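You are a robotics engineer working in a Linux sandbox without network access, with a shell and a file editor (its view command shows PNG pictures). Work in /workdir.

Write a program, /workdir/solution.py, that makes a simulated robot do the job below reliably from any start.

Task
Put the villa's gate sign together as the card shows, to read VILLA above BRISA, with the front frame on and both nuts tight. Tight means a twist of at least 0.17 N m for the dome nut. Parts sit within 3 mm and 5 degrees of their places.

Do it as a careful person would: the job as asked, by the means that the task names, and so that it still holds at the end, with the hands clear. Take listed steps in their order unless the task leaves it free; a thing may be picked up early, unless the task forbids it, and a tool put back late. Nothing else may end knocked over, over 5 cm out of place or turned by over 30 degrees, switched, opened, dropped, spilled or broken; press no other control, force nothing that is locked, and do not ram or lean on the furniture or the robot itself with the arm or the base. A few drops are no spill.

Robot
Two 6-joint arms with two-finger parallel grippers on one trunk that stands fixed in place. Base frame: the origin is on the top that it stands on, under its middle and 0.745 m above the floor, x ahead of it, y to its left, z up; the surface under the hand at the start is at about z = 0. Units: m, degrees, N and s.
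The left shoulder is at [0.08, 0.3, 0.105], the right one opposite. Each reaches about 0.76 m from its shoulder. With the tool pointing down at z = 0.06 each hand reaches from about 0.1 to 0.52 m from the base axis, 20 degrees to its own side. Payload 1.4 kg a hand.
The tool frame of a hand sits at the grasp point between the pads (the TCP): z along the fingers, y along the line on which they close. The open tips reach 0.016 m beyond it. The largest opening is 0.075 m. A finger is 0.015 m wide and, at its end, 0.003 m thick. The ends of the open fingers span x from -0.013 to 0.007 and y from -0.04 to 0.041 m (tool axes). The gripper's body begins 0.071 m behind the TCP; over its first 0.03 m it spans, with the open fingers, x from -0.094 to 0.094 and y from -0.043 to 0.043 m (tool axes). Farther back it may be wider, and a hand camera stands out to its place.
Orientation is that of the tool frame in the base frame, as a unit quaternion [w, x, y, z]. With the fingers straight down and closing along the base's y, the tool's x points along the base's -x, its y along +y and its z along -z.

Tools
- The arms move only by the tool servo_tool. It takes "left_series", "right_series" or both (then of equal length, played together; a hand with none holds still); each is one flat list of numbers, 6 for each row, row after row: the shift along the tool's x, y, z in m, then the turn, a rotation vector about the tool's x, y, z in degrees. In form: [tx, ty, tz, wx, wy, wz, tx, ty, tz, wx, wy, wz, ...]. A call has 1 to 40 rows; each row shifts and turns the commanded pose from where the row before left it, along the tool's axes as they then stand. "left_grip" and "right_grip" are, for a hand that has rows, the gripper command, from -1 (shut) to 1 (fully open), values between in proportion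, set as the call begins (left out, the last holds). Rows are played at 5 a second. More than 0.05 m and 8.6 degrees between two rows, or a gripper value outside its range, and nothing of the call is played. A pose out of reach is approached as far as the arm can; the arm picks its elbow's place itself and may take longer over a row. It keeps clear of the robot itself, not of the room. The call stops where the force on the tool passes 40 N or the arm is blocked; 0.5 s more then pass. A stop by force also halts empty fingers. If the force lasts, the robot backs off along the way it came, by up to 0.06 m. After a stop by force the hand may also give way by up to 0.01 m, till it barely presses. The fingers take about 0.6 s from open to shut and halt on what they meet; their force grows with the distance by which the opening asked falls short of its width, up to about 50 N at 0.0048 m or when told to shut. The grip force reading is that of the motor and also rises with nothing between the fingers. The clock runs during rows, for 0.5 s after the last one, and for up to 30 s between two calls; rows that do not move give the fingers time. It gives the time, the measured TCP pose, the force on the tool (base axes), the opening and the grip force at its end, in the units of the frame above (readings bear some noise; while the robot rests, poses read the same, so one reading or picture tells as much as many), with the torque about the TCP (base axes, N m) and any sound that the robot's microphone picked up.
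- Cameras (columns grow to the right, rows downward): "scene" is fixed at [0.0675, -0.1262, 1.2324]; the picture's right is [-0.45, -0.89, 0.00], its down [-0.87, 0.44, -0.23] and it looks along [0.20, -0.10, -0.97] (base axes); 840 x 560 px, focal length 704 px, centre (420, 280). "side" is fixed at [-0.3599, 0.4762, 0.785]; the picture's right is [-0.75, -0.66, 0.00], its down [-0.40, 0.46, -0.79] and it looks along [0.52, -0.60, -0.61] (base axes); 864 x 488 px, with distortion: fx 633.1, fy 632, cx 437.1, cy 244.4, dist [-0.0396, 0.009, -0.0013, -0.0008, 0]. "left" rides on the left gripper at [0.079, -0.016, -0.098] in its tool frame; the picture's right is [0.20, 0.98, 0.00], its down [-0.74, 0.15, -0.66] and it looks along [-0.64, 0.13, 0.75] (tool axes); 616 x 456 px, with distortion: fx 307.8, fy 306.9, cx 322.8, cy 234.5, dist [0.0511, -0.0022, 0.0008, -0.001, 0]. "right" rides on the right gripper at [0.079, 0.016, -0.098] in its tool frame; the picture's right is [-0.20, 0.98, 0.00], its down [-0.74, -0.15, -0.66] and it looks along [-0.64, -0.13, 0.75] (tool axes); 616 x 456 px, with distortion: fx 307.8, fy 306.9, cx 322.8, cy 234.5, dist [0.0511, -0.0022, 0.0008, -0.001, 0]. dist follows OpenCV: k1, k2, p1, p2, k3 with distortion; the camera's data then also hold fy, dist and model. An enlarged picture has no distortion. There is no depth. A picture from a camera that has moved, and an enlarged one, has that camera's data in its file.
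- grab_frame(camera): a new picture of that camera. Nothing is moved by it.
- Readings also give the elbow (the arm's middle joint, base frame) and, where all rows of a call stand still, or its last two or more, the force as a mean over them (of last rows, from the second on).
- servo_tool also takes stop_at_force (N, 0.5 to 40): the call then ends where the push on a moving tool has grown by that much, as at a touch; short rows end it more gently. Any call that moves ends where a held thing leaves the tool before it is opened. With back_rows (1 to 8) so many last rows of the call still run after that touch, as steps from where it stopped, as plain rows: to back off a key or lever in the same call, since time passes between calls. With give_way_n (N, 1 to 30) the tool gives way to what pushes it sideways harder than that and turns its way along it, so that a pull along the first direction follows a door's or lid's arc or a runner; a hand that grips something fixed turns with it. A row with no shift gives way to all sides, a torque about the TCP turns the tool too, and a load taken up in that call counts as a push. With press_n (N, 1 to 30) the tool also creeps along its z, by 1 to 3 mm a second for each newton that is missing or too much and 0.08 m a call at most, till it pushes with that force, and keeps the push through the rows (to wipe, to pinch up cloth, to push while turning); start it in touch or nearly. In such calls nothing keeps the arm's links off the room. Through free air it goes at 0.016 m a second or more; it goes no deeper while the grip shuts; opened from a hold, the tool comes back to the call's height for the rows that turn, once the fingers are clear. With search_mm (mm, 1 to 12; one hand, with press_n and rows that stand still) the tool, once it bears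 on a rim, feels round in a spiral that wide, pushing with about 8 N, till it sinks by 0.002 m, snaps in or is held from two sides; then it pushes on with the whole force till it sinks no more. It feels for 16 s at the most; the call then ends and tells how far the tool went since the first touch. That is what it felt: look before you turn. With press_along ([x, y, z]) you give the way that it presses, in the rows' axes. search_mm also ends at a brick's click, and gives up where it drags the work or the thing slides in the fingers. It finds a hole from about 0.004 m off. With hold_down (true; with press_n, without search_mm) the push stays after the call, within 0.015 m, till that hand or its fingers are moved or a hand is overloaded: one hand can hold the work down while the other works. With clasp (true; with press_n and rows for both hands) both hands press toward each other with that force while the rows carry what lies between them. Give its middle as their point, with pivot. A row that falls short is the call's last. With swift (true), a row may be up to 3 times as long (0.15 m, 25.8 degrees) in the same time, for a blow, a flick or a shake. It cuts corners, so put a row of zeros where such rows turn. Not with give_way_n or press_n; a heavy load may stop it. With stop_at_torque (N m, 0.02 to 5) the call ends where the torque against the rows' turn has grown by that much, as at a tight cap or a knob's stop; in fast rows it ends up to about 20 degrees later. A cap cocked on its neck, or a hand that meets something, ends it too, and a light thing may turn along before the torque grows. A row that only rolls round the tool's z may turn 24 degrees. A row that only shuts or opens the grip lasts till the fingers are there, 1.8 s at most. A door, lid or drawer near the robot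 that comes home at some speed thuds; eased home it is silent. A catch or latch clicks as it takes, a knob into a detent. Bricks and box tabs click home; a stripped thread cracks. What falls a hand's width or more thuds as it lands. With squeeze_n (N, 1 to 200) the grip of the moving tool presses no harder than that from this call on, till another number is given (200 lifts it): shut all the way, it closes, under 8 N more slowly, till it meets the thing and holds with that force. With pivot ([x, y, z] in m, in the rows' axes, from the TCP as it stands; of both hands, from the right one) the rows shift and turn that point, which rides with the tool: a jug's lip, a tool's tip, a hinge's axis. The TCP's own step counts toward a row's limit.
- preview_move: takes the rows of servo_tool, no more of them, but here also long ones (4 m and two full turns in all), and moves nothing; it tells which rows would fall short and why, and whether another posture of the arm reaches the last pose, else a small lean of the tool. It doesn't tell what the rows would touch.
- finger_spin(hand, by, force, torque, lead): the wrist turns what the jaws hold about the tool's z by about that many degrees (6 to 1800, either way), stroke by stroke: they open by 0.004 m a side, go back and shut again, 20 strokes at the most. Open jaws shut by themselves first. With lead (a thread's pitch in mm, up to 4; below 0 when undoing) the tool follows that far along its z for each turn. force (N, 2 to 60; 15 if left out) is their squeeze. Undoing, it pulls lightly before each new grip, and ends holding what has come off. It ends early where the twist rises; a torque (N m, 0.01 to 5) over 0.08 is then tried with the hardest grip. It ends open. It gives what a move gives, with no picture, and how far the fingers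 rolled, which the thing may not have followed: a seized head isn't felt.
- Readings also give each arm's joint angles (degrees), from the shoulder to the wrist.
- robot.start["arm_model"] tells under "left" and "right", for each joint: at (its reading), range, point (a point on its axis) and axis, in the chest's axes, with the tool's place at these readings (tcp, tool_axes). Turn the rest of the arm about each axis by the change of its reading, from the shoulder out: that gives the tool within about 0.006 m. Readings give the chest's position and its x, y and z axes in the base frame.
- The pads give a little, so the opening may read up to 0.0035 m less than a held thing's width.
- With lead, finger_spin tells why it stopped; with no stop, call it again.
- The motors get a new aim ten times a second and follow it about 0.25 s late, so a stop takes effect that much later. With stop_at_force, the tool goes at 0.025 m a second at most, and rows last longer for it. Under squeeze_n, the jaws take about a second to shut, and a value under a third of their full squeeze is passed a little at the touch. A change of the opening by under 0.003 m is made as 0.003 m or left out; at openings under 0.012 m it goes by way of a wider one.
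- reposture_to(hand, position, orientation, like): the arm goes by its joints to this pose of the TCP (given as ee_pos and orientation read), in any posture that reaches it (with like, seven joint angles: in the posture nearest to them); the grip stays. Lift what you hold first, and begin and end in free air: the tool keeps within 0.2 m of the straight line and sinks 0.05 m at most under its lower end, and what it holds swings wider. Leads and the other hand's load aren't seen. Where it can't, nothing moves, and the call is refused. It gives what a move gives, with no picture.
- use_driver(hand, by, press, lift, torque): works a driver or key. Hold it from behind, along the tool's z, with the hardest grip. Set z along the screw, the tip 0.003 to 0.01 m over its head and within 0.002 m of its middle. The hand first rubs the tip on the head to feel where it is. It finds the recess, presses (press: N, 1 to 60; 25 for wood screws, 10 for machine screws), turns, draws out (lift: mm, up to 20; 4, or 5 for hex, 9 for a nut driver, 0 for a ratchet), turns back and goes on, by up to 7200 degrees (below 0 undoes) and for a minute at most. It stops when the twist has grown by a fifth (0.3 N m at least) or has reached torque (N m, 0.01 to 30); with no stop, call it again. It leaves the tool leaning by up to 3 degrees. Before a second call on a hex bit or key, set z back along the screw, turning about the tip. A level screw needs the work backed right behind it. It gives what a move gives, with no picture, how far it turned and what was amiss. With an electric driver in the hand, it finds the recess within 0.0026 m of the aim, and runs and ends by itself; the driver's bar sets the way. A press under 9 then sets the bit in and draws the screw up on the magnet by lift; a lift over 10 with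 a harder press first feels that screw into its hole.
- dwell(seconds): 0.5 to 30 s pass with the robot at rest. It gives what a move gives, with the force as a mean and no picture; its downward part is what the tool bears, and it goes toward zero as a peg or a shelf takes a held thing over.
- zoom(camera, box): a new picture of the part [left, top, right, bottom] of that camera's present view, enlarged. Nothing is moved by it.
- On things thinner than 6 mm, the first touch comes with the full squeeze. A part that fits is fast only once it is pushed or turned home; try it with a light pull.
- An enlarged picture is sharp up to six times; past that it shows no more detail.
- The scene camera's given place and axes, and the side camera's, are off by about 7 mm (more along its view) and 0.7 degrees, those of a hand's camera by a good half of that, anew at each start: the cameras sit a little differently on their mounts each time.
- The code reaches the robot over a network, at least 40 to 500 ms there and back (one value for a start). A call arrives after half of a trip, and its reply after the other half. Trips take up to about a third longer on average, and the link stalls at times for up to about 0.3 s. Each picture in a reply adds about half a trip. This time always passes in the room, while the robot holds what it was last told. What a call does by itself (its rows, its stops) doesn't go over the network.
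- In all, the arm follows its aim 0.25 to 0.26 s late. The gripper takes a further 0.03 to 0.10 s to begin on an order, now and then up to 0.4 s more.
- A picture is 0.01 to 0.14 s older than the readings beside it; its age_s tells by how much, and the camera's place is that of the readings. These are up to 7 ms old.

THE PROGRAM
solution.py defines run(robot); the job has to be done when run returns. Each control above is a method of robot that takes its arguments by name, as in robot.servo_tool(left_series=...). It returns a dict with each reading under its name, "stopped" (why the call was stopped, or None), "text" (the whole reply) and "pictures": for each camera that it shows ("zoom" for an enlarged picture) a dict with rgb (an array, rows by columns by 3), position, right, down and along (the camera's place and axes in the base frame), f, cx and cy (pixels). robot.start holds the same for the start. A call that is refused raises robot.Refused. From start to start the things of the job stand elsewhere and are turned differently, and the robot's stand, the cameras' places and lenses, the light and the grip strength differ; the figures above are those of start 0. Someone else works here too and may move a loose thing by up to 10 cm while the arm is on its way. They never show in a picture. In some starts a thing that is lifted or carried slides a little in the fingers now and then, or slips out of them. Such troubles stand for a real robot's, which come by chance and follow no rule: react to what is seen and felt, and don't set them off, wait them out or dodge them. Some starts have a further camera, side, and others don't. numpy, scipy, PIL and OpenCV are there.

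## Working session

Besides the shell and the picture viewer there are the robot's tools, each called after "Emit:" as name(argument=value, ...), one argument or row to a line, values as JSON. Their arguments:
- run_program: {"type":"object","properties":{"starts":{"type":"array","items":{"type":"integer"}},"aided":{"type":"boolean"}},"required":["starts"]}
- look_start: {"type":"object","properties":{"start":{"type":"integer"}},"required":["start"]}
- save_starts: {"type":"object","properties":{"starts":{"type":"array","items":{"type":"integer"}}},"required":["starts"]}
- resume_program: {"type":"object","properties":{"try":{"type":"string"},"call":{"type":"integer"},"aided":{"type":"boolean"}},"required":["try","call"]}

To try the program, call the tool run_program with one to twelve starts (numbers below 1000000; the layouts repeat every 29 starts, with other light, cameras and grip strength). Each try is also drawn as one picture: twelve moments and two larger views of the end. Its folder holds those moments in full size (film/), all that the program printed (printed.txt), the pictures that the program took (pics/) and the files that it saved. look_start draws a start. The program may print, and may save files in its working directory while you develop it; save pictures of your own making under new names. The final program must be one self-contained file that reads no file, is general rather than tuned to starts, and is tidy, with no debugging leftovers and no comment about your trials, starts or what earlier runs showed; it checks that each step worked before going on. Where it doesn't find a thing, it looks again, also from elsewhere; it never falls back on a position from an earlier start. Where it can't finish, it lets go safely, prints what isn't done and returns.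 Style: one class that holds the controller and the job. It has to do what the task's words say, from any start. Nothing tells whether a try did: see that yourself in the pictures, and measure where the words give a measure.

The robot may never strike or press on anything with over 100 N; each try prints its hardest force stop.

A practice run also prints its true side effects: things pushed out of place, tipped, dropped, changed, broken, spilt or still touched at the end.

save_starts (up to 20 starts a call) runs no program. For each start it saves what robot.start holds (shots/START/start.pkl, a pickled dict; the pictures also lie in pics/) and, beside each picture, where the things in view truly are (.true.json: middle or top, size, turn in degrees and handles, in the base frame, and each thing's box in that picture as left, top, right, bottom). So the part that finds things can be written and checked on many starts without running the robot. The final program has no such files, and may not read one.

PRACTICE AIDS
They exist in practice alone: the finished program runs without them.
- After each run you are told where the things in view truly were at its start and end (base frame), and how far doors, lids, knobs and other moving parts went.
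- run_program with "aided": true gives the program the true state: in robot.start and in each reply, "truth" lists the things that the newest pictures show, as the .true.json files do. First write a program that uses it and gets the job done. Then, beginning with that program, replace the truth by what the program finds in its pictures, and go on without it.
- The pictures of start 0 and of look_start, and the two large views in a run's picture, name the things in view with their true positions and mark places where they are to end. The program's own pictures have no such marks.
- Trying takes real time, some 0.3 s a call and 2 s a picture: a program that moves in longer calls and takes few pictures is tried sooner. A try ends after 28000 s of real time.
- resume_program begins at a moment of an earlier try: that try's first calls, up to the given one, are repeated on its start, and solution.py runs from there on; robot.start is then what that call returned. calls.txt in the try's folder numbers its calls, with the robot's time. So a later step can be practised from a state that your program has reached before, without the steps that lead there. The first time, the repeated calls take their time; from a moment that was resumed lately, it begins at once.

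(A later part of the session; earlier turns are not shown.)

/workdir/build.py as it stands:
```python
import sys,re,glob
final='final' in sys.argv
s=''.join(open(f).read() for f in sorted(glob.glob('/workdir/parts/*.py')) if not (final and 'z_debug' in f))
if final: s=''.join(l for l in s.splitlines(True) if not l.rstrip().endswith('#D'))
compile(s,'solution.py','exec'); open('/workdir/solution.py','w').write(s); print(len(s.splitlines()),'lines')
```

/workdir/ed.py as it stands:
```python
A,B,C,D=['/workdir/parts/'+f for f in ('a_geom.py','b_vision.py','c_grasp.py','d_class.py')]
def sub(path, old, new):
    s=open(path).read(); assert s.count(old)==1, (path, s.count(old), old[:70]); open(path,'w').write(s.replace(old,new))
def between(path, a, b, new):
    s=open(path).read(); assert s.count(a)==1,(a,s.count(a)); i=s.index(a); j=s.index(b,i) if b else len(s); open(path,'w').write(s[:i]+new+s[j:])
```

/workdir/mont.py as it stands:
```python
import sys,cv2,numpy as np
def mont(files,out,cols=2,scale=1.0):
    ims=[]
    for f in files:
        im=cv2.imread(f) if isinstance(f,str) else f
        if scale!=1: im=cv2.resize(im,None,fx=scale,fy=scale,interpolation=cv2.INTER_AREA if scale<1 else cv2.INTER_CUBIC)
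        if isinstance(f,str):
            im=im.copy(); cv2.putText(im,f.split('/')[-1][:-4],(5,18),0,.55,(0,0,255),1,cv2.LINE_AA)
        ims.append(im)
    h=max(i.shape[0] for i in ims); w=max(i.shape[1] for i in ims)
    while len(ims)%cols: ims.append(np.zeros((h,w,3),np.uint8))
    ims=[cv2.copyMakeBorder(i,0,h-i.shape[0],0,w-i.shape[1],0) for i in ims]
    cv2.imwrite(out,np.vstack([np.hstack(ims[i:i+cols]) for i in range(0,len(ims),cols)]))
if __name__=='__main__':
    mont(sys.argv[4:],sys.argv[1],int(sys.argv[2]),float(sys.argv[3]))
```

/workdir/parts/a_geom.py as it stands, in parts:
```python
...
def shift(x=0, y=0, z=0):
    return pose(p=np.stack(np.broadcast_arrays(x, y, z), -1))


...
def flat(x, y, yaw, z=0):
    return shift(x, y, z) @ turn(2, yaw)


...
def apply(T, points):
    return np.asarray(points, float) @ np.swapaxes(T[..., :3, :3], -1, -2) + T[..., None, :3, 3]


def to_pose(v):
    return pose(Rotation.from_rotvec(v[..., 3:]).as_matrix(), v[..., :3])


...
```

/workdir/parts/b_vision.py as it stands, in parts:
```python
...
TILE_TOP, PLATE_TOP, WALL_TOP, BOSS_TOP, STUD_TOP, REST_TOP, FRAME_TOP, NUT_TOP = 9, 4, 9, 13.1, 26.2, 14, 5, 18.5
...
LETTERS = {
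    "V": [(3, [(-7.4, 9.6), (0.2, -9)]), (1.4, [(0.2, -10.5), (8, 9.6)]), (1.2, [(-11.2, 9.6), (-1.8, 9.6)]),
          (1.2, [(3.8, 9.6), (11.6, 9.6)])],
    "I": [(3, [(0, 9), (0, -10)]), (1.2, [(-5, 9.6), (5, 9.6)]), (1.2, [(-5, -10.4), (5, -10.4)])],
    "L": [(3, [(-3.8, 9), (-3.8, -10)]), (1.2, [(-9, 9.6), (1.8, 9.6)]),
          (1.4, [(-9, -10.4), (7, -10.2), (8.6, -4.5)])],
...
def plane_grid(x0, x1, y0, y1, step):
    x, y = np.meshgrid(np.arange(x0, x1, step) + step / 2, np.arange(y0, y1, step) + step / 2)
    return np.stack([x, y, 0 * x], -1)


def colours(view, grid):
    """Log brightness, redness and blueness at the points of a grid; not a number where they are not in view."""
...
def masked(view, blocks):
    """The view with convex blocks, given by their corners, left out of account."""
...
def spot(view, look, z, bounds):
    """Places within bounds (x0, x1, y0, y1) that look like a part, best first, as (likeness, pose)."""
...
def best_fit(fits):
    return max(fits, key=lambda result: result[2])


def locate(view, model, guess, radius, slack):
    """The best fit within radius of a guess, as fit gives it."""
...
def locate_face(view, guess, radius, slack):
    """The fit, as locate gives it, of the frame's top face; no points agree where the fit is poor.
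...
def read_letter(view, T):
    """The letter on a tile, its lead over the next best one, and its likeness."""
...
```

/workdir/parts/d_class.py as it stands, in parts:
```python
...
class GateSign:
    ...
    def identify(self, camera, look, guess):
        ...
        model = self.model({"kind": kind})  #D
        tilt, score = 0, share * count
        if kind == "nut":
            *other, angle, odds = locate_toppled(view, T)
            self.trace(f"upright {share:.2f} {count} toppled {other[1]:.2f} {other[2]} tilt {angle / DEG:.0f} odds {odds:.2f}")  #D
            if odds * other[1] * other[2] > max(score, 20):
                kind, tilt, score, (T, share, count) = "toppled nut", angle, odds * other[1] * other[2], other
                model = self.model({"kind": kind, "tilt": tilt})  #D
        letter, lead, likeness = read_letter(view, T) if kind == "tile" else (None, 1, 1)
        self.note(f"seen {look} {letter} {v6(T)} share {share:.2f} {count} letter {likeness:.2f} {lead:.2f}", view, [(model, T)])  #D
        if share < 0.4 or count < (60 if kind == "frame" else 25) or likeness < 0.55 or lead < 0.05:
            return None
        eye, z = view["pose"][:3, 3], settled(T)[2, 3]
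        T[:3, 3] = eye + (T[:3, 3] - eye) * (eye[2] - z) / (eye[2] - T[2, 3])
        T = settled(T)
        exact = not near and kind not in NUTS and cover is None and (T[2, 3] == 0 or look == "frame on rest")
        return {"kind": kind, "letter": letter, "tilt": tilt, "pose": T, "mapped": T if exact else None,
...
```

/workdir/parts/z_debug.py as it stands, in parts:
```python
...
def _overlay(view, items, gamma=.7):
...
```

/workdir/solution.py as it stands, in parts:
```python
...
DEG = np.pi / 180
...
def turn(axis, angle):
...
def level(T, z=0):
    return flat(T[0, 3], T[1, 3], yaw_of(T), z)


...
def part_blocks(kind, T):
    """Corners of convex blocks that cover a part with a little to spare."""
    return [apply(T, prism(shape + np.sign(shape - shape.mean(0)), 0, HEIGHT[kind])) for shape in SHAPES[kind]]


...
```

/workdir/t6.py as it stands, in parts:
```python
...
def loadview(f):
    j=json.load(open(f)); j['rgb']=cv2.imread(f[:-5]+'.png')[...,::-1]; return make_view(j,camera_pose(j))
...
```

View /workdir/view/a.png

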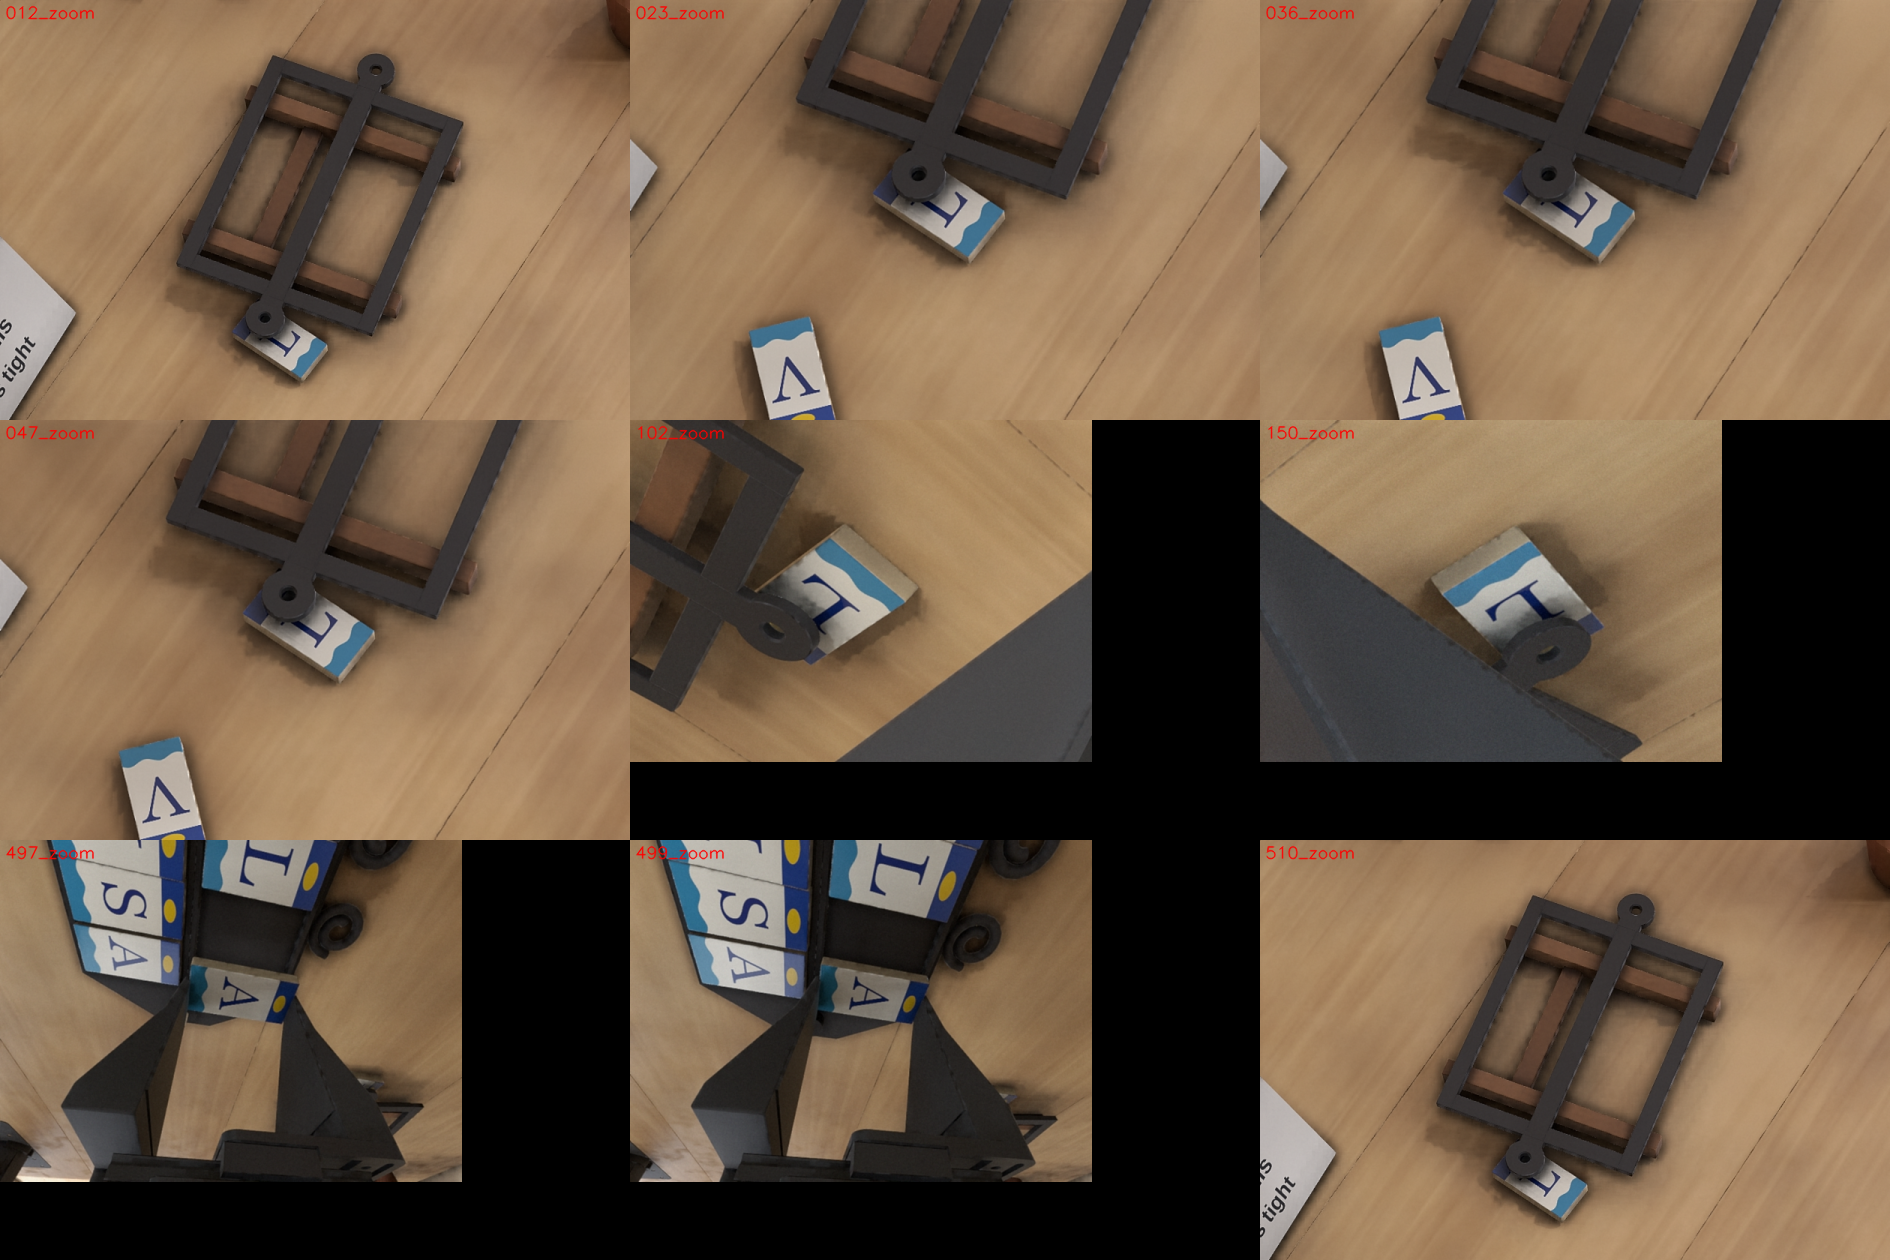

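```bash
cd /workdir; python3 build.py >/dev/null; cp solution.py /tmp/soldev.py; cp keep/v11_final.py solution.py; grep -n "^def spot" -A42 parts/b_vision.py; grep -n "^def read_letter" -A22 parts/b_vision.py; grep -n "^def tile_edges" -A22 parts/b_vision.py; grep -n "^LOOKS" -A12 parts/b_vision.py; cat > /tmp/t.py <<'E'
import sys; sys.path.insert(0,'/tmp')
import soldev; sys.modules['solution']=soldev
from t6 import *
from mont import mont
P='runs/058_start226513/pics/'
v=loadview(P+'012_zoom.json')
F=spot(v,'frame on rest',REST_TOP,np.array([490,560,-160,-90]))[0][1]
F,sh,n=locate(v,frame_edges,F,8,(6,6,15,.5,.5,6)); e=v['pose'][:3,3]; F[:3,3]=e+(F[:3,3]-e)*(e[2]-REST_TOP)/(e[2]-F[2,3]); F=level(F,REST_TOP); print(S.v6(F),sh,n)
w=loadview(P+'023_zoom.json'); m=masked(w,part_blocks('frame',F)); ims=[]
for view in (w,m):
  for a,T in spot(view,'tile',0,np.array([470,520,-45,5]))[:2]:
    print('spot',round(a,2),S.v6(T))
    for flip in (0,180):
        U,sh,n=locate(m,tile_edges,T@turn(2,flip*DEG),6.5,(6,6,3,.5,.5,6)); print('   ',flip,S.v6(U),round(sh,2),n,read_letter(m,U)); ims.append(S._overlay(m,[(tile_edges,U)])[130:430,270:570])
mont(ims,'view/a.png',4,1.4)
E
export PYTHONPATH=.:$PYTHONPATH; python3 /tmp/t.py
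```

```text
280:def spot(view, look, z, bounds):
281-    """Places within bounds (x0, x1, y0, y1) that look like a part, best first, as (likeness, pose)."""
282-    half, step, angles = LOOKS[look][:3]
283-    grid = plane_grid(*np.add(bounds, (-half, half, -half, half)), step) + (0, 0, z + FACE[look.split()[0]])
284-    image = colours(view, grid)
285-    if np.isnan(image).all():
286-        return []
287-    image = np.nan_to_num(image - np.nanmedian(image, (0, 1)))
288-    pattern = template(look, 0)
289-    size, ones = len(pattern), np.ones(pattern.shape[:2], np.float32)
290-    total = [cv2.matchTemplate(image[..., i], ones, cv2.TM_CCORR) for i in range(3)]
291-    spread = cv2.matchTemplate((image ** 2).sum(-1), ones, cv2.TM_CCORR) - sum(t * t for t in total) / ones.size
292-    scores = np.stack([cv2.matchTemplate(image, template(look, angle), cv2.TM_CCOEFF) for angle in angles])
293-    best = 2 * scores.max(0) / (spread + pattern.var((0, 1)).sum() * ones.size)
294-    peaks = np.argwhere((best == cv2.dilate(best, np.ones((size // 2 | 1,) * 2))) & (best > 0.25))
295-    found = [(best[j, i], flat(*grid[j, i, :2] + (size - 1) * step / 2, angles[scores[:, j, i].argmax()] * DEG, z))
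296-             for j, i in peaks]
297-    return sorted(found, key=lambda item: -item[0])
298-
299-
300-def outline(view, T, model):
301-    """The model's visible edge points with their colour cues, pixels, outward normals and pixels per mm."""
302-    points, along, colour = model(apply(inverse(T), view["pose"][None, :3, 3])[0])
303-    uv, depth = project(view, apply(T, points))
304-    tangent = project(view, apply(T, points + 0.05 * along))[0] - uv
305-    normal = tangent[:, ::-1] * (-1, 1) / (np.linalg.norm(tangent, axis=1, keepdims=True) + 1e-9)
306-    seen = ((sample(view["hidden"], uv[:, None], 1)[:, 0] == 0) & (uv > 5).all(1)
307-            & (uv < np.array(view["image"].shape[1::-1]) - 5).all(1))
308-    return points[seen], colour[seen], uv[seen], normal[seen], view["f"] / depth[seen]
309-
310-
311-def sweep(view, model, guess, radius, width):
312-    """Slides the model's outline across the picture. Returns the pose with the best contrast."""
313-    points, colour, uv, normal, scale = outline(view, guess, model)
314-    if len(points) < 8:
315-        return guess
316-    count = int(np.ceil(1.5 * radius / width))
317-    offsets = plane_grid(-count - 0.5, count, -count - 0.5, count, 1).reshape(-1, 3) * radius / count
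318-    image = cv2.GaussianBlur(view["cues"], (0, 0), float(np.clip(0.5 * width * scale.mean(), 0.5, 8)))
319-    spots = uv[:, None] + offsets[:, :2] * scale[:, None, None]
320-    across = (normal * width * scale[:, None])[:, None]
321-    rise = ((sample(image, spots + across, np.nan) - sample(image, spots - across, np.nan)) * colour[:, None]).sum(-1)
322-    score = (np.nan_to_num(np.tanh(rise / 35)) * (sample(view["hidden"], spots, 1) == 0)).mean(0)
427:def read_letter(view, T):
428-    """The letter on a tile, its lead over the next best one, and its likeness."""
429-    grid = plane_grid(-13, 13, -14, 14, 0.5) + (0, 0, TILE_TOP)
430-    ink = -colours(view, apply(T, grid))[..., 0]
431-    seen = np.isfinite(ink)
432-    if seen.mean() < 0.5:
433-        return None, 0, 0
434-    scores = {}
435-    for letter, strokes in LETTERS.items():
436-        drawn = np.zeros((280, 260), np.float32)
437-        for width, stroke in strokes:
438-            corners = np.round((np.array(stroke) + (13, 14)) * 10).astype(np.int32)
439-            cv2.polylines(drawn, [corners], False, 1, int(width * 10))
440-        drawn = cv2.GaussianBlur(cv2.resize(drawn, ink.shape[::-1], interpolation=cv2.INTER_AREA), (0, 0), 0.8)
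441-        scores[letter] = np.corrcoef(drawn[seen], ink[seen])[0, 1]
442-    first, second = sorted(scores, key=scores.get)[:-3:-1]
443-    return first, scores[first] - scores[second], scores[first]
444-
445-
446-def scenery(view, sign, frames):
447-    """Heights of the pots and the card over the map's cells; not a number where the view does not tell."""
448-    grid = plane_grid(*MAP, 2 * CELL)
449-    tones = colours(view, grid)
75:def tile_edges(eye, sides=True):
76-    w, end, band = 14.86, 28.9, 18
77-    x, t = np.linspace(13.5, -13.5, 20), np.linspace(0, 2 * np.pi, 14, endpoint=False)
78-    wave = np.c_[x, -20.36 - 1.15 * np.sin(x * 0.419), 0 * x], np.c_[-1 + 0 * x, 0.482 * np.cos(x * 0.419), 0 * x]
79-    dot = np.c_[5.97 * np.cos(t), 22.24 - 3.1 * np.sin(t), 0 * t], np.c_[-5.97 * np.sin(t), -3.1 * np.cos(t), 0 * t]
80-    edges = [line((w, end), (-w, end), 12), line((-w, band), (w, band), 14), line((-w, -end), (w, -end), 12), wave, dot]
81-    if sides:
82-        edges += [line((-w, end), (-w, band), 7, 0.15), line((w, band), (w, end), 7, 0.15),
83-                  line((w, -end), (w, -21), 6, 0.15), line((-w, -21), (-w, -end), 6, 0.15)]
84-    points, along, colour = joined(edges, BLUE_INSIDE)
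85-    return points + (0, 0, TILE_TOP), along, colour
86-
87-
88-laid_tile_edges = partial(tile_edges, sides=False)
89-
90-
91-def scroll_edges(eye):
92-    """The outer outlines of the two spirals of round rod."""
93-    angles, round_rod = np.linspace(335, 505, 16) * DEG, arc((0, 2.74), 3.23, np.linspace(-80, 80, 17) * DEG)[0][:, :2]
94-    points, along = arc((-24.05, 86.05), 15.37 - 1.04 * (angles[:, None] - np.pi), angles)
95-    return [skyline((points * (s, 1, 1), along * (1, s, 1)), round_rod, eye) for s in (1, -1)]
96-
97-
204:LOOKS = {
205-    "sign": (130, 5, range(0, 360, 6), WOOD, SIGN_PAINT),
206-    "sign with tiles": (130, 5, range(0, 360, 6), WOOD, SIGN_PAINT + [(WOOD, rectangle(-76, 76, -62, 62))]),
207-    "frame on rest": (116, 4, range(-180, 0, 4), WOOD, FRAME_PAINT + [(IRON, shape) for shape in REST_SHAPES]),
208-    "frame": (116, 4, range(-180, 0, 4), WOOD, FRAME_PAINT),
209-    "frame on sign": (116, 4, range(-180, 0, 4), WOOD, FRAME_PAINT),
210-    "tile": (35, 2.5, range(0, 360, 10), WOOD, TILE_PAINT),
211-    "tile on sign": (35, 2.5, range(0, 360, 10), (95, 95, 100), TILE_PAINT),
212-    "nut": (22, 2, [0], WOOD, [(BRASS, disc(0, 0, 13))]),
213-    "nut on sign": (22, 2, [0], (95, 95, 100), [(BRASS, disc(0, 0, 13))]),
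214-}
215-EDGES = {"tile": tile_edges, "nut": nut_edges, "frame": frame_edges}
216-FACE = {"tile": TILE_TOP, "nut": 9, "sign": PLATE_TOP, "frame": FRAME_TOP / 2}
[ 530.69 -109.99   14.      0.      0.    -80.7 ] 0.5096153846153846 159
spot 0.48 [500. -10.   0.  -0.  -0. -90.]
    0 [502.18 -12.02  -2.27   0.43   0.22 -94.54] 0.93 50 ('L', np.float64(0.08845938807645592), np.float64(0.6900452288811495))
    180 [502.61 -12.51  -3.88   0.38  -0.36  85.36] 0.48 31 ('B', np.float64(0.025757452944658005), np.float64(0.23250944928833006))
spot 0.47 [500. -10.   0.  -0.  -0. -90.]
    0 [502.18 -12.02  -2.27   0.43   0.22 -94.54] 0.93 50 ('L', np.float64(0.08845938807645592), np.float64(0.6900452288811495))
    180 [502.61 -12.51  -3.88   0.38  -0.36  85.36] 0.48 31 ('B', np.float64(0.025757452944658005), np.float64(0.23250944928833006))
```

View /workdir/view/a.png

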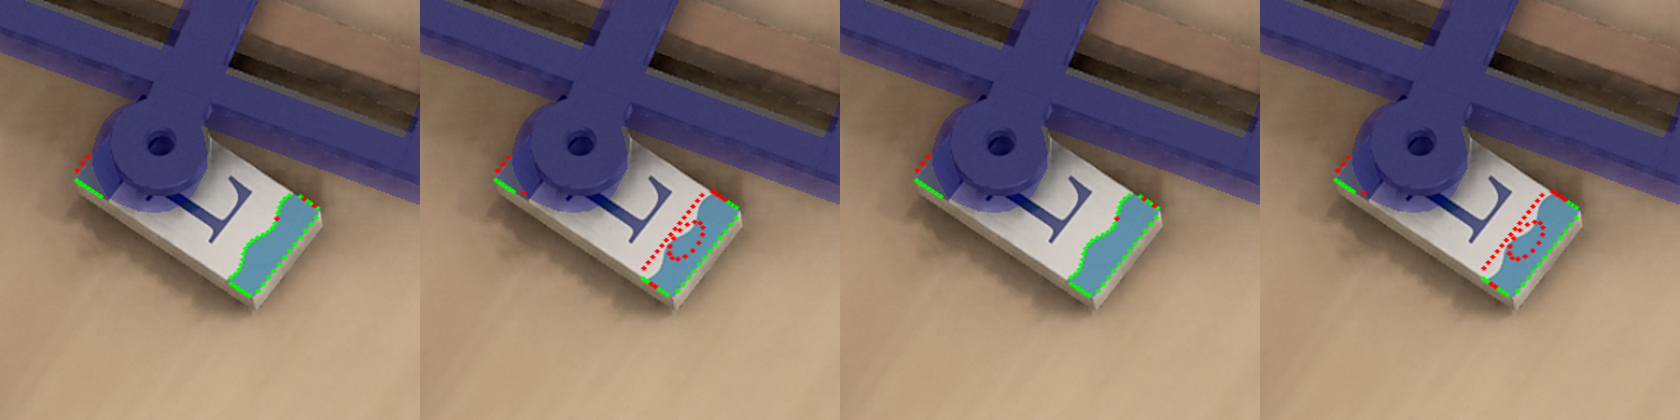

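```bash
cd /workdir; grep -n "^TONES" parts/*.py; cat > /tmp/t.py <<'E'
import sys; sys.path.insert(0,'/tmp')
import soldev; sys.modules['solution']=soldev
from t6 import *
import re,random
DR={}
for letter,strokes in LETTERS.items():
    drawn=np.zeros((280,260),np.float32)
    for width,stroke in strokes: cv2.polylines(drawn,[np.round((np.array(stroke)+(13,14))*10).astype(np.int32)],False,1,int(width*10))
    DR[letter]=cv2.GaussianBlur(cv2.resize(drawn,(52,56),interpolation=cv2.INTER_AREA),(0,0),.8)
def read(view,T):
    c=colours(view,apply(T,plane_grid(-13,13,-14,14,.5)+(0,0,TILE_TOP))); seen=np.isfinite(c[...,0]); out=[]
    for ink in (-c[...,0],c[...,2],c[...,2]-.15*c[...,0]):
        sc={k:np.corrcoef(d[seen],ink[seen])[0,1] for k,d in DR.items()}; a,b=sorted(sc,key=sc.get)[:-3:-1]; out.append((a,b,round(float(sc[a]),2),round(float(sc[a]-sc[b]),2)))
    return round(seen.mean(),2),out
P='runs/058_start226513/pics/'
v=loadview(P+'012_zoom.json'); F=spot(v,'frame on rest',REST_TOP,np.array([490,560,-160,-90]))[0][1]
F,sh,n=best_fit([locate_face(v,F,6.5,(6,6,15,.5,.5,6))]); e=v['pose'][:3,3]; F[:3,3]=e+(F[:3,3]-e)*(e[2]-REST_TOP)/(e[2]-F[2,3]); F=level(F,REST_TOP); print(S.v6(F),sh,n)
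for k in ('023','036','047','520'):
  w=loadview(P+k+'_zoom.json')
  for d in ((0,0),(0,-2),(2,0)):
    m=masked(w,part_blocks('frame',shift(*d)@F)); U,sh,n=locate(m,tile_edges,flat(500,-10,-90*DEG),6.5,(6,6,3,.5,.5,6)); print(k,d,round(sh,2),n,read(m,U))
rows=[]; random.seed(1)
runs=sorted(glob.glob('runs/04[0-8]_start*/trace.txt')+glob.glob('runs/052_start*/trace.txt')); random.shuffle(runs)
for f in runs[:45]:
    run=f.split('/')[1]
    calls=[int(l.split()[0]) for l in open(f'runs/{run}/calls.txt') if 'zoom' in l and l.split()[0].isdigit()]
    fs=sorted(glob.glob(f'runs/{run}/pics/*_zoom.json'),key=lambda f:int(f.split('/')[-1].split('_')[0])); Z=dict(zip(calls[::-1],fs[::-1]))
    for l in open(f):
        m=re.match(r'(\d+) \d+s \[\d+\] seen tile (\w) \[(.*?)\] share ([\d.]+)',l)
        if m and int(m[1])<30 and float(m[4])>.7:
            a=np.array(m[3].split(),float); w=loadview(Z[int(m[1])]); T=to_pose(a*(1,1,1,DEG,DEG,DEG)); s,o=read(w,T)
            rows.append([(x[0]==m[2],x[2],x[3]) for x in o])
rows=np.array(rows,float); print(len(rows)); print(np.percentile(rows,[0,2,50],axis=0))
E
export PYTHONPATH=.:$PYTHONPATH; timeout 300 python3 /tmp/t.py
```

```text
parts/b_vision.py:191:TONES = np.array([[0.17, 1, 0], [0.17, -1, -1], [0.17, 0, 1]], np.float32)
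[527.48 -97.72  14.     0.     0.   -80.59] 0.5865384615384616 183
023 (0, 0) 0.82 36 (np.float64(0.37), [('B', 'L', 0.68, 0.01), ('L', 'B', 0.9, 0.2), ('L', 'B', 0.89, 0.18)])
023 (0, -2) 0.84 38 (np.float64(0.4), [('B', 'L', 0.72, 0.02), ('L', 'B', 0.91, 0.29), ('L', 'B', 0.9, 0.25)])
023 (2, 0) 0.92 36 (np.float64(0.43), [('L', 'B', 0.63, 0.0), ('L', 'B', 0.9, 0.21), ('L', 'B', 0.89, 0.18)])
036 (0, 0) 0.84 37 (np.float64(0.37), [('B', 'L', 0.68, 0.03), ('L', 'B', 0.9, 0.2), ('L', 'B', 0.88, 0.17)])
036 (0, -2) 0.8 36 (np.float64(0.4), [('B', 'L', 0.71, 0.03), ('L', 'B', 0.91, 0.28), ('L', 'B', 0.9, 0.24)])
036 (2, 0) 0.92 36 (np.float64(0.43), [('B', 'L', 0.63, 0.01), ('L', 'B', 0.9, 0.21), ('L', 'B', 0.88, 0.18)])
047 (0, 0) 0.8 35 (np.float64(0.37), [('B', 'L', 0.68, 0.01), ('L', 'B', 0.9, 0.2), ('L', 'B', 0.89, 0.18)])
047 (0, -2) 0.84 38 (np.float64(0.4), [('B', 'L', 0.71, 0.02), ('L', 'B', 0.91, 0.29), ('L', 'B', 0.9, 0.25)])
047 (2, 0) 0.92 36 (np.float64(0.43), [('L', 'B', 0.63, 0.0), ('L', 'B', 0.9, 0.21), ('L', 'B', 0.88, 0.18)])
520 (0, 0) 0.84 37 (np.float64(0.37), [('B', 'L', 0.68, 0.01), ('L', 'B', 0.9, 0.2), ('L', 'B', 0.89, 0.17)])
520 (0, -2) 0.87 39 (np.float64(0.4), [('B', 'L', 0.71, 0.02), ('L', 'B', 0.91, 0.29), ('L', 'B', 0.9, 0.25)])
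520 (2, 0) 0.92 36 (np.float64(0.43), [('L', 'B', 0.63, 0.0), ('L', 'B', 0.9, 0.21), ('L', 'B', 0.88, 0.19)])
418
[[[1.   0.63 0.13]
  [1.   0.84 0.13]
  [1.   0.85 0.13]]

 [[1.   0.87 0.15]
  [1.   0.87 0.15]
  [1.   0.87 0.15]]

 [[1.   0.93 0.45]
  [1.   0.94 0.44]
  [1.   0.94 0.44]]]
```

```bash
cd /workdir; awk '{printf "%s:%s ", $1, substr($4,1,1)} END{print ""}' runs/058_start626498/calls.txt | tr ' ' '\n' | tr -d '0-9:' | tr -d '\n' | fold -w 100; echo; ls runs/058_start626498/film
```

```text
pszpszzzzzzzzzzzzzzzzzpsszpszpszpszpspsszpszpszpszpssppszszssszpszszszszszszszsssszppszszszszssszpsz
szszsssszppszszszssszpszszszszszsssszppszszszssszpszszszszszsssszpssppszszszszssszpssssszpsppsszszsz
ssszpszszszszsssszpssppszszssszpszszszszszsssszpssppsszszszssszpssssszppszszszssszpszszszsszszszssss
zpssppsszszssszpszszszsssszpssppszszssszpszszszszsssszppszszszssszpssssszppszszssszpszszszszszsssssz
pssppszszssszpszszszszsszpssppszzszssszpszszszssszssssszzszssssszzssssszzssssszzssssszzssssszzsssssz
zssssszzssssszzsssszzszsssszszszszszssssssszszszszsssppszzszszszszszszszszsppppppsppppppsppppppspppp
ppsppppppsppppppsppppppspszzzppsszzszszszszszszszssszppppppsspssssszpszzzppszzszssszpszszszssszszszs
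ssszzsssszzsssszzszsssszzsssszzsssszzsssszzsssszzszsssszzsssszzszsssssssssssssssssssssszsssssssszsss
zzszssssssssssszszszszszszssspss
00_0s.png
01_49s.png
02_88s.png
03_146s.png
04_229s.png
05_365s.png
06_510s.png
07_702s.png
08_873s.png
09_1078s.png
10_1260s.png
11_1544s.png
```

```bash
cd /workdir; cat > /tmp/e.py <<'E'
from ed import *
sub(B,'''def read_letter(view, T):
    """The letter on a tile, its lead over the next best one, and its likeness."""''','''def read_letter(view, T, least=0.5):
    """The letter on a tile, its lead over the next best one, and its likeness. Blueness tells ink from shadow."""''')
sub(B,'ink = -colours(view, apply(T, grid))[..., 0]','ink = colours(view, apply(T, grid)) @ (-0.15, 0, 1)')
sub(B,'    if seen.mean() < 0.5:\n        return None, 0, 0','    if seen.mean() < least:\n        return None, 0, 0')
sub(D,'letter, lead, likeness = read_letter(view, T) if kind == "tile" else (None, 1, 1)','letter, lead, likeness = read_letter(view, T, 0.5 if cover is None else 0.2) if kind == "tile" else (None, 1, 1)')
E
export PYTHONPATH=.:$PYTHONPATH; python3 /tmp/e.py; rm -f resume.txt; python3 build.py; python3 -c "import solution"
```

```text
1930 lines
```

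Emit:
run_program(
  starts=[226513,626498],
)

```text
start 226513: the program ran to its end; ended at 1415 s after 707 calls; force stops 0; side effects: none; picture: runs/059_start226513/film.png
truly, at the start (base frame, m): letter tile middle [0.505, 0.092, 0.005], turned 46.0 degrees; letter tile middle [0.418, 0.481, 0.005], turned 174.0 degrees; letter tile middle [0.495, -0.021, 0.005], turned -94.0 degrees; letter tile middle [0.469, 0.168, 0.005], turned -56.0 degrees; letter tile middle [0.106, -0.146, 0.005], turned 56.0 degrees; letter tile middle [0.288, 0.408, 0.005], turned -96.0 degrees; letter tile middle [0.185, -0.162, 0.005], turned 152.0 degrees; letter tile middle [0.183, 0.001, 0.005], turned 17.0 degrees; letter tile middle [0.179, 0.195, 0.005], turned 176.0 degrees; letter tile middle [0.147, 0.46, 0.005], turned -142.0 degrees; front frame middle [0.525, -0.123, 0.017], turned -80.0 degrees; dome nut middle [0.416, 0.337, 0.009], turned 161.0 degrees; dome nut middle [0.511, 0.31, 0.009], turned -132.0 degrees; clay flower pot middle [0.405, -0.37, 0.038], turned -90.0 degrees; sign back middle [0.334, 0.15, 0.013], turned -90.0 degrees; frame rest middle [0.525, -0.123, 0.007], turned -80.0 degrees
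truly, at the end (base frame, m): letter tile middle [0.353, 0.211, 0.008], turned -90.0 degrees; letter tile middle [0.285, 0.152, 0.008], turned -90.0 degrees; letter tile middle [0.352, 0.121, 0.008], turned -90.0 degrees; letter tile middle [0.353, 0.151, 0.008], turned -90.0 degrees; letter tile middle [0.352, 0.089, 0.008], turned -91.0 degrees; letter tile middle [0.286, 0.212, 0.008], turned -90.0 degrees; letter tile middle [0.286, 0.182, 0.008], turned -90.0 degrees; letter tile middle [0.353, 0.181, 0.008], turned -90.0 degrees; letter tile middle [0.285, 0.122, 0.008], turned -90.0 degrees; letter tile middle [0.285, 0.09, 0.008], turned -91.0 degrees; front frame middle [0.319, 0.151, 0.015], turned -91.0 degrees; dome nut middle [0.32, 0.25, 0.027], turned -38.0 degrees; dome nut middle [0.318, 0.05, 0.027], turned 6.0 degrees
The sign is together and both nuts are tight.

start 626498: the program ran to its end; ended at 1145 s after 706 calls; force stops 0; side effects: none; picture: runs/059_start626498/film.png
truly, at the start (base frame, m): letter tile middle [0.129, -0.146, 0.005], turned 27.0 degrees; letter tile middle [0.233, 0.35, 0.005], turned -30.0 degrees; letter tile middle [0.207, -0.329, 0.005], turned -25.0 degrees; letter tile middle [0.123, 0.085, 0.005], turned -85.0 degrees; letter tile middle [0.26, -0.149, 0.005], turned -117.0 degrees; letter tile middle [0.403, 0.384, 0.005], turned 15.0 degrees; letter tile middle [0.495, 0.086, 0.005], turned 162.0 degrees; letter tile middle [0.143, 0.019, 0.005], turned 146.0 degrees; letter tile middle [0.498, 0.194, 0.005], turned -15.0 degrees; letter tile middle [0.201, 0.249, 0.005], turned -128.0 degrees; front frame middle [0.423, -0.239, 0.017], turned -71.0 degrees; dome nut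 middle [0.553, 0.153, 0.009], turned 165.0 degrees; dome nut middle [0.443, 0.269, 0.009], turned -70.0 degrees; frame rest middle [0.423, -0.239, 0.007], turned -71.0 degrees; clay flower pot middle [0.405, -0.47, 0.038], turned -90.0 degrees; clay flower pot middle [0.435, 0.55, 0.043], turned -90.0 degrees
truly, at the end (base frame, m): letter tile middle [0.352, 0.112, 0.008], turned -90.0 degrees; letter tile middle [0.353, 0.081, 0.008], turned -90.0 degrees; letter tile middle [0.353, 0.02, 0.009], turned -90.0 degrees; letter tile middle [0.353, 0.051, 0.009], turned -90.0 degrees; letter tile middle [0.353, -0.011, 0.009], turned -90.0 degrees; letter tile middle [0.286, 0.111, 0.008], turned -90.0 degrees; letter tile middle [0.285, 0.081, 0.008], turned -90.0 degrees; letter tile middle [0.286, 0.051, 0.009], turned -90.0 degrees; letter tile middle [0.286, 0.021, 0.009], turned -90.0 degrees; letter tile middle [0.286, -0.009, 0.009], turned -90.0 degrees; front frame middle [0.319, 0.05, 0.015], turned 90.0 degrees; dome nut middle [0.549, 0.152, 0.009], turned 165.0 degrees; dome nut middle [0.319, 0.15, 0.027], turned -107.0 degrees; sign card middle [0.713, 0.146, 0.133], turned -92.0 degrees; sign back middle [0.334, 0.05, 0.013], turned -90.0 degrees; clay flower pot middle [0.435, 0.55, 0.043], turned -90.0 degrees
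Setback: the hand does not settle over its goal
Setback: the left arm was stopped: left hand out of reach, approached as far as the arm can
Setback: the left arm was stopped: left hand out of reach, approached as far as the arm can
Setback: the left arm was stopped: left hand out of reach, approached as far as the arm can
Setback: the left arm was stopped: left hand out of reach, approached as far as the arm can
Setback: the left arm was stopped: left hand out of reach, approached as far as the arm can
Setback: the left arm was stopped: left hand out of reach, approached as far as the arm can
Setback: the nut is not where it was
Setback: the left arm was stopped: left hand out of reach, approached as far as the arm can
Setback: the left arm was stopped: left hand out of reach, approached as far as the arm can
Setback: the left arm was stopped: left hand out of reach, approached as far as the arm can
Setback: the left arm was stopped: left hand out of reach, approached as far as the arm can
Setback: the left arm was stopped: left hand out of reach, approached as far as the arm can
Setback: the left arm was stopped: left hand out of reach, approached as far as the arm can
Setback: the left arm was stopped: left hand out of reach, approached as far as the arm can
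Setback: the left arm was stopped: left hand out of reach, approached as far as the arm can
Setback: the left arm was stopped: left hand out of reach, approached as far as the arm can
Setback: the left arm was stopped: left hand out of reach, approached as far as the arm can
Setback: the left arm was stopped: left hand out of reach, approached as far as the arm can
Setback: the left arm was stopped: left hand out of reach, approached as far as the arm can
Not done: 1 nuts
```

```bash
cd /workdir; cp keep/v11_final.py solution.py; grep "== tile L\|== frame\|SETBACK\|survey\|seen tile L" runs/059_start226513/trace.txt | cut -c1-150; echo; grep -n "SETBACK" runs/059_start626498/trace.txt | cut -c1-150; grep -m2 "SETBACK" -B22 -A8 runs/059_start626498/trace.txt | cut -c1-230 | tail -50
```

```text
14 15s [8] seen tile L [483.03 171.13 -17.37   0.04   0.06 -56.38] share 0.95 93 letter 0.95 0.25
20 15s [14] seen tile L [501.57 -11.52  -0.51   0.14   0.13 -94.53] share 0.83 40 letter 0.89 0.26
43 72s [23] survey: missing {}
113 192s == tile L at [477. 174.   0. -56.] left cost 1.9 grasp 58 0.4 to (0, 2)
353 627s == frame None at [ 528. -100.   14.  -80.] right cost 63.2 grasp 13.8 0.4 to [195. -65. -30.]
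379 682s [210] seen tile L [507.35 -17.49 -18.07   0.19   0.12 -94.56] share 0.95 93 letter 0.95 0.25
381 682s [213] survey: missing {}
381 682s == tile L at [501. -11.   0. -95.] right cost 5.6 grasp 58 1.8 to (0, 3)
414 739s == frame None at [201. -68.   0. -30.] left cost 1.3 grasp 13.8 0.0 to [331. 158. -90.]

639:552 1063s SETBACK the hand does not settle over its goal
650:560 1068s SETBACK the left arm was stopped: left hand out of reach, approached as far as the arm can
660:567 1071s SETBACK the left arm was stopped: left hand out of reach, approached as far as the arm can
670:574 1073s SETBACK the left arm was stopped: left hand out of reach, approached as far as the arm can
680:581 1076s SETBACK the left arm was stopped: left hand out of reach, approached as far as the arm can
690:588 1078s SETBACK the left arm was stopped: left hand out of reach, approached as far as the arm can
700:595 1081s SETBACK the left arm was stopped: left hand out of reach, approached as far as the arm can
724:613 1108s SETBACK the nut is not where it was
735:621 1114s SETBACK the left arm was stopped: left hand out of reach, approached as far as the arm can
745:628 1116s SETBACK the left arm was stopped: left hand out of reach, approached as far as the arm can
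755:635 1119s SETBACK the left arm was stopped: left hand out of reach, approached as far as the arm can
766:643 1123s SETBACK the left arm was stopped: left hand out of reach, approached as far as the arm can
776:650 1125s SETBACK the left arm was stopped: left hand out of reach, approached as far as the arm can
786:657 1128s SETBACK the left arm was stopped: left hand out of reach, approached as far as the arm can
796:664 1130s SETBACK the left arm was stopped: left hand out of reach, approached as far as the arm can
806:671 1132s SETBACK the left arm was stopped: left hand out of reach, approached as far as the arm can
816:678 1135s SETBACK the left arm was stopped: left hand out of reach, approached as far as the arm can
826:685 1138s SETBACK the left arm was stopped: left hand out of reach, approached as far as the arm can
836:692 1140s SETBACK the left arm was stopped: left hand out of reach, approached as far as the arm can
846:699 1143s SETBACK the left arm was stopped: left hand out of reach, approached as far as the arm can
538 1045s hover 15: miss 17.84 [-3.41 17.51 -4.26 -3.35 -0.84 -0.24]
539 1048s lag [-0.27  2.43 -2.03 -5.08 -0.25  0.1 ] was [-0.19  1.   -0.5  -1.   -0.22 -0.07]
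540 1048s [293] sight nut moved [-1.53 -0.39  0.15  0.    0.   -0.  ] 0.73 46
540 1048s hover 15: miss 21.10 [-6.04 20.22 -4.7  -4.08 -0.92 -0.25]
541 1050s lag [-0.45  2.78 -2.29 -5.79 -0.24  0.04] was [-0.23  1.72 -1.25 -1.75 -0.24  0.01]
542 1050s [294] sight nut moved [ 0.02 -0.42  0.12  0.    0.   -0.  ] 0.81 52
542 1050s hover 15: miss 21.00 [-6.94 19.82 -3.82 -3.91 -0.91 -0.25]
543 1053s lag [-0.33  2.94 -2.41 -5.85 -0.15  0.28] was [-0.34  2.25 -1.77 -2.5  -0.24  0.03]
544 1053s [295] sight nut moved [-0.6  -0.66  0.14  0.    0.   -0.  ] 0.73 45
544 1053s hover 15: miss 16.08 [-4.61 15.41 -2.38 -3.19 -0.85 -0.24]
545 1055s lag [-0.47  2.15 -1.01 -6.8  -0.36  0.02] was [-0.34  2.59 -2.09 -3.25 -0.19  0.16]
546 1055s [296] sight nut moved [ 1.85 -0.66  0.19  0.    0.   -0.  ] 0.84 52
546 1055s hover 15: miss 13.87 [-3.95 13.29 -0.99 -2.87 -0.5   0.  ]
547 1058s lag [-0.49  3.06 -2.51 -6.22 -0.37 -0.01] was [-0.4   2.37 -1.55 -3.5  -0.27  0.09]
548 1058s [297] sight nut moved [-1.78  0.37  0.16  0.   -0.    0.  ] 0.81 50
548 1058s hover 15: miss 13.44 [-3.53 12.96 -1.05 -2.95 -0.59  0.  ]
549 1061s lag [-0.39  2.92 -2.3  -6.35 -0.06  0.08] was [-0.45  2.71 -2.03 -3.5  -0.32  0.04]
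550 1061s [298] sight nut moved [-0.22 -0.1  -0.09 -0.   -0.    0.  ] 0.87 54
550 1061s hover 15: miss 13.44 [-3.6  12.95 -0.17 -2.78 -0.93  0.02]
551 1063s lag [-0.54  2.58 -1.38 -7.24 -0.58 -0.06] was [-0.42  2.82 -2.16 -3.5  -0.19  0.06]
552 1063s [299] sight nut moved [ 1.04 -0.15  0.17  0.   -0.   -0.  ] 0.77 48
552 1063s hover 15: miss 14.74 [-3.11 14.41 -1.56 -3.19 -0.35 -0.01]
552 1063s SETBACK the hand does not settle over its goal
553 1066s ODD {'left hand out of reach, approached as far as the arm can': 'row 7 (row 7: joint 4 at its end (1 is at the shoulder); short by 0.004 m and 0.0 degrees)'} None
553 1066s routes left [142.  15.  72.  82.  90.   0.] worst 0
554 1066s ODD {'left hand would fall short': 'row 2, 4, 13, 27, 36 (row 2: joint 4 at its end (1 is at the shoulder); short by 0.022 m a'} None
555 1066s ODD {'left hand would fall short': 'row 2, 4, 13, 24, 35 (row 2: joint 4 at its end (1 is at the shoulder); short by 0.022 m a'} None
556 1066s ODD {'left hand would fall short': 'row 2, 4, 9, 16, 26, 36 (row 2: joint 4 at its end (1 is at the shoulder); short by 0.022 '} None
557 1066s ODD {'left hand would fall short': 'row 2, 4, 13, 24, 32 (row 2: joint 4 at its end (1 is at the shoulder); short by 0.022 m a'} None
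558 1066s ODD {'left hand would fall short': 'row 2, 4, 8, 16, 26 (row 2: joint 4 at its end (1 is at the shoulder); short by 0.022 m an'} None
559 1066s ODD {'left hand would fall short': 'row 2, 4, 13, 22, 34 (row 2: joint 4 at its end (1 is at the shoulder); short by 0.022 m a'} None
559 1066s retrace 13
560 1068s ODD {'left hand out of reach, approached as far as the arm can': 'row 2 (row 2: joint 4 at its end (1 is at the shoulder); short by 0.014 m and 2.0 degrees)'} None
560 1068s SETBACK the left arm was stopped: left hand out of reach, approached as far as the arm can
560 1068s routes left [142.  15.  72.  82.  90.   0.] worst 0
561 1068s ODD {'left hand would fall short': 'row 2, 4, 11, 16, 26, 38 (row 2: joint 4 at its end (1 is at the shoulder); short by 0.022'} None
562 1068s ODD {'left hand would fall short': 'row 2, 4, 12, 22, 29, 36 (row 2: joint 4 at its end (1 is at the shoulder); short by 0.022'} None
563 1068s ODD {'left hand would fall short': 'row 2, 4, 7, 16, 32 (row 2: joint 4 at its end (1 is at the shoulder); short by 0.022 m an'} None
564 1068s ODD {'left hand would fall short': 'row 2, 4, 12, 23, 32 (row 2: joint 4 at its end (1 is at the shoulder); short by 0.022 m a'} None
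565 1068s ODD {'left hand would fall short': 'row 2, 4, 7, 16, 32 (row 2: joint 4 at its end (1 is at the shoulder); short by 0.022 m an'} None
566 1068s ODD {'left hand would fall short': 'row 2, 4, 12, 19, 26, 34 (row 2: joint 4 at its end (1 is at the shoulder); short by 0.022'} None
566 1068s retrace 13
```

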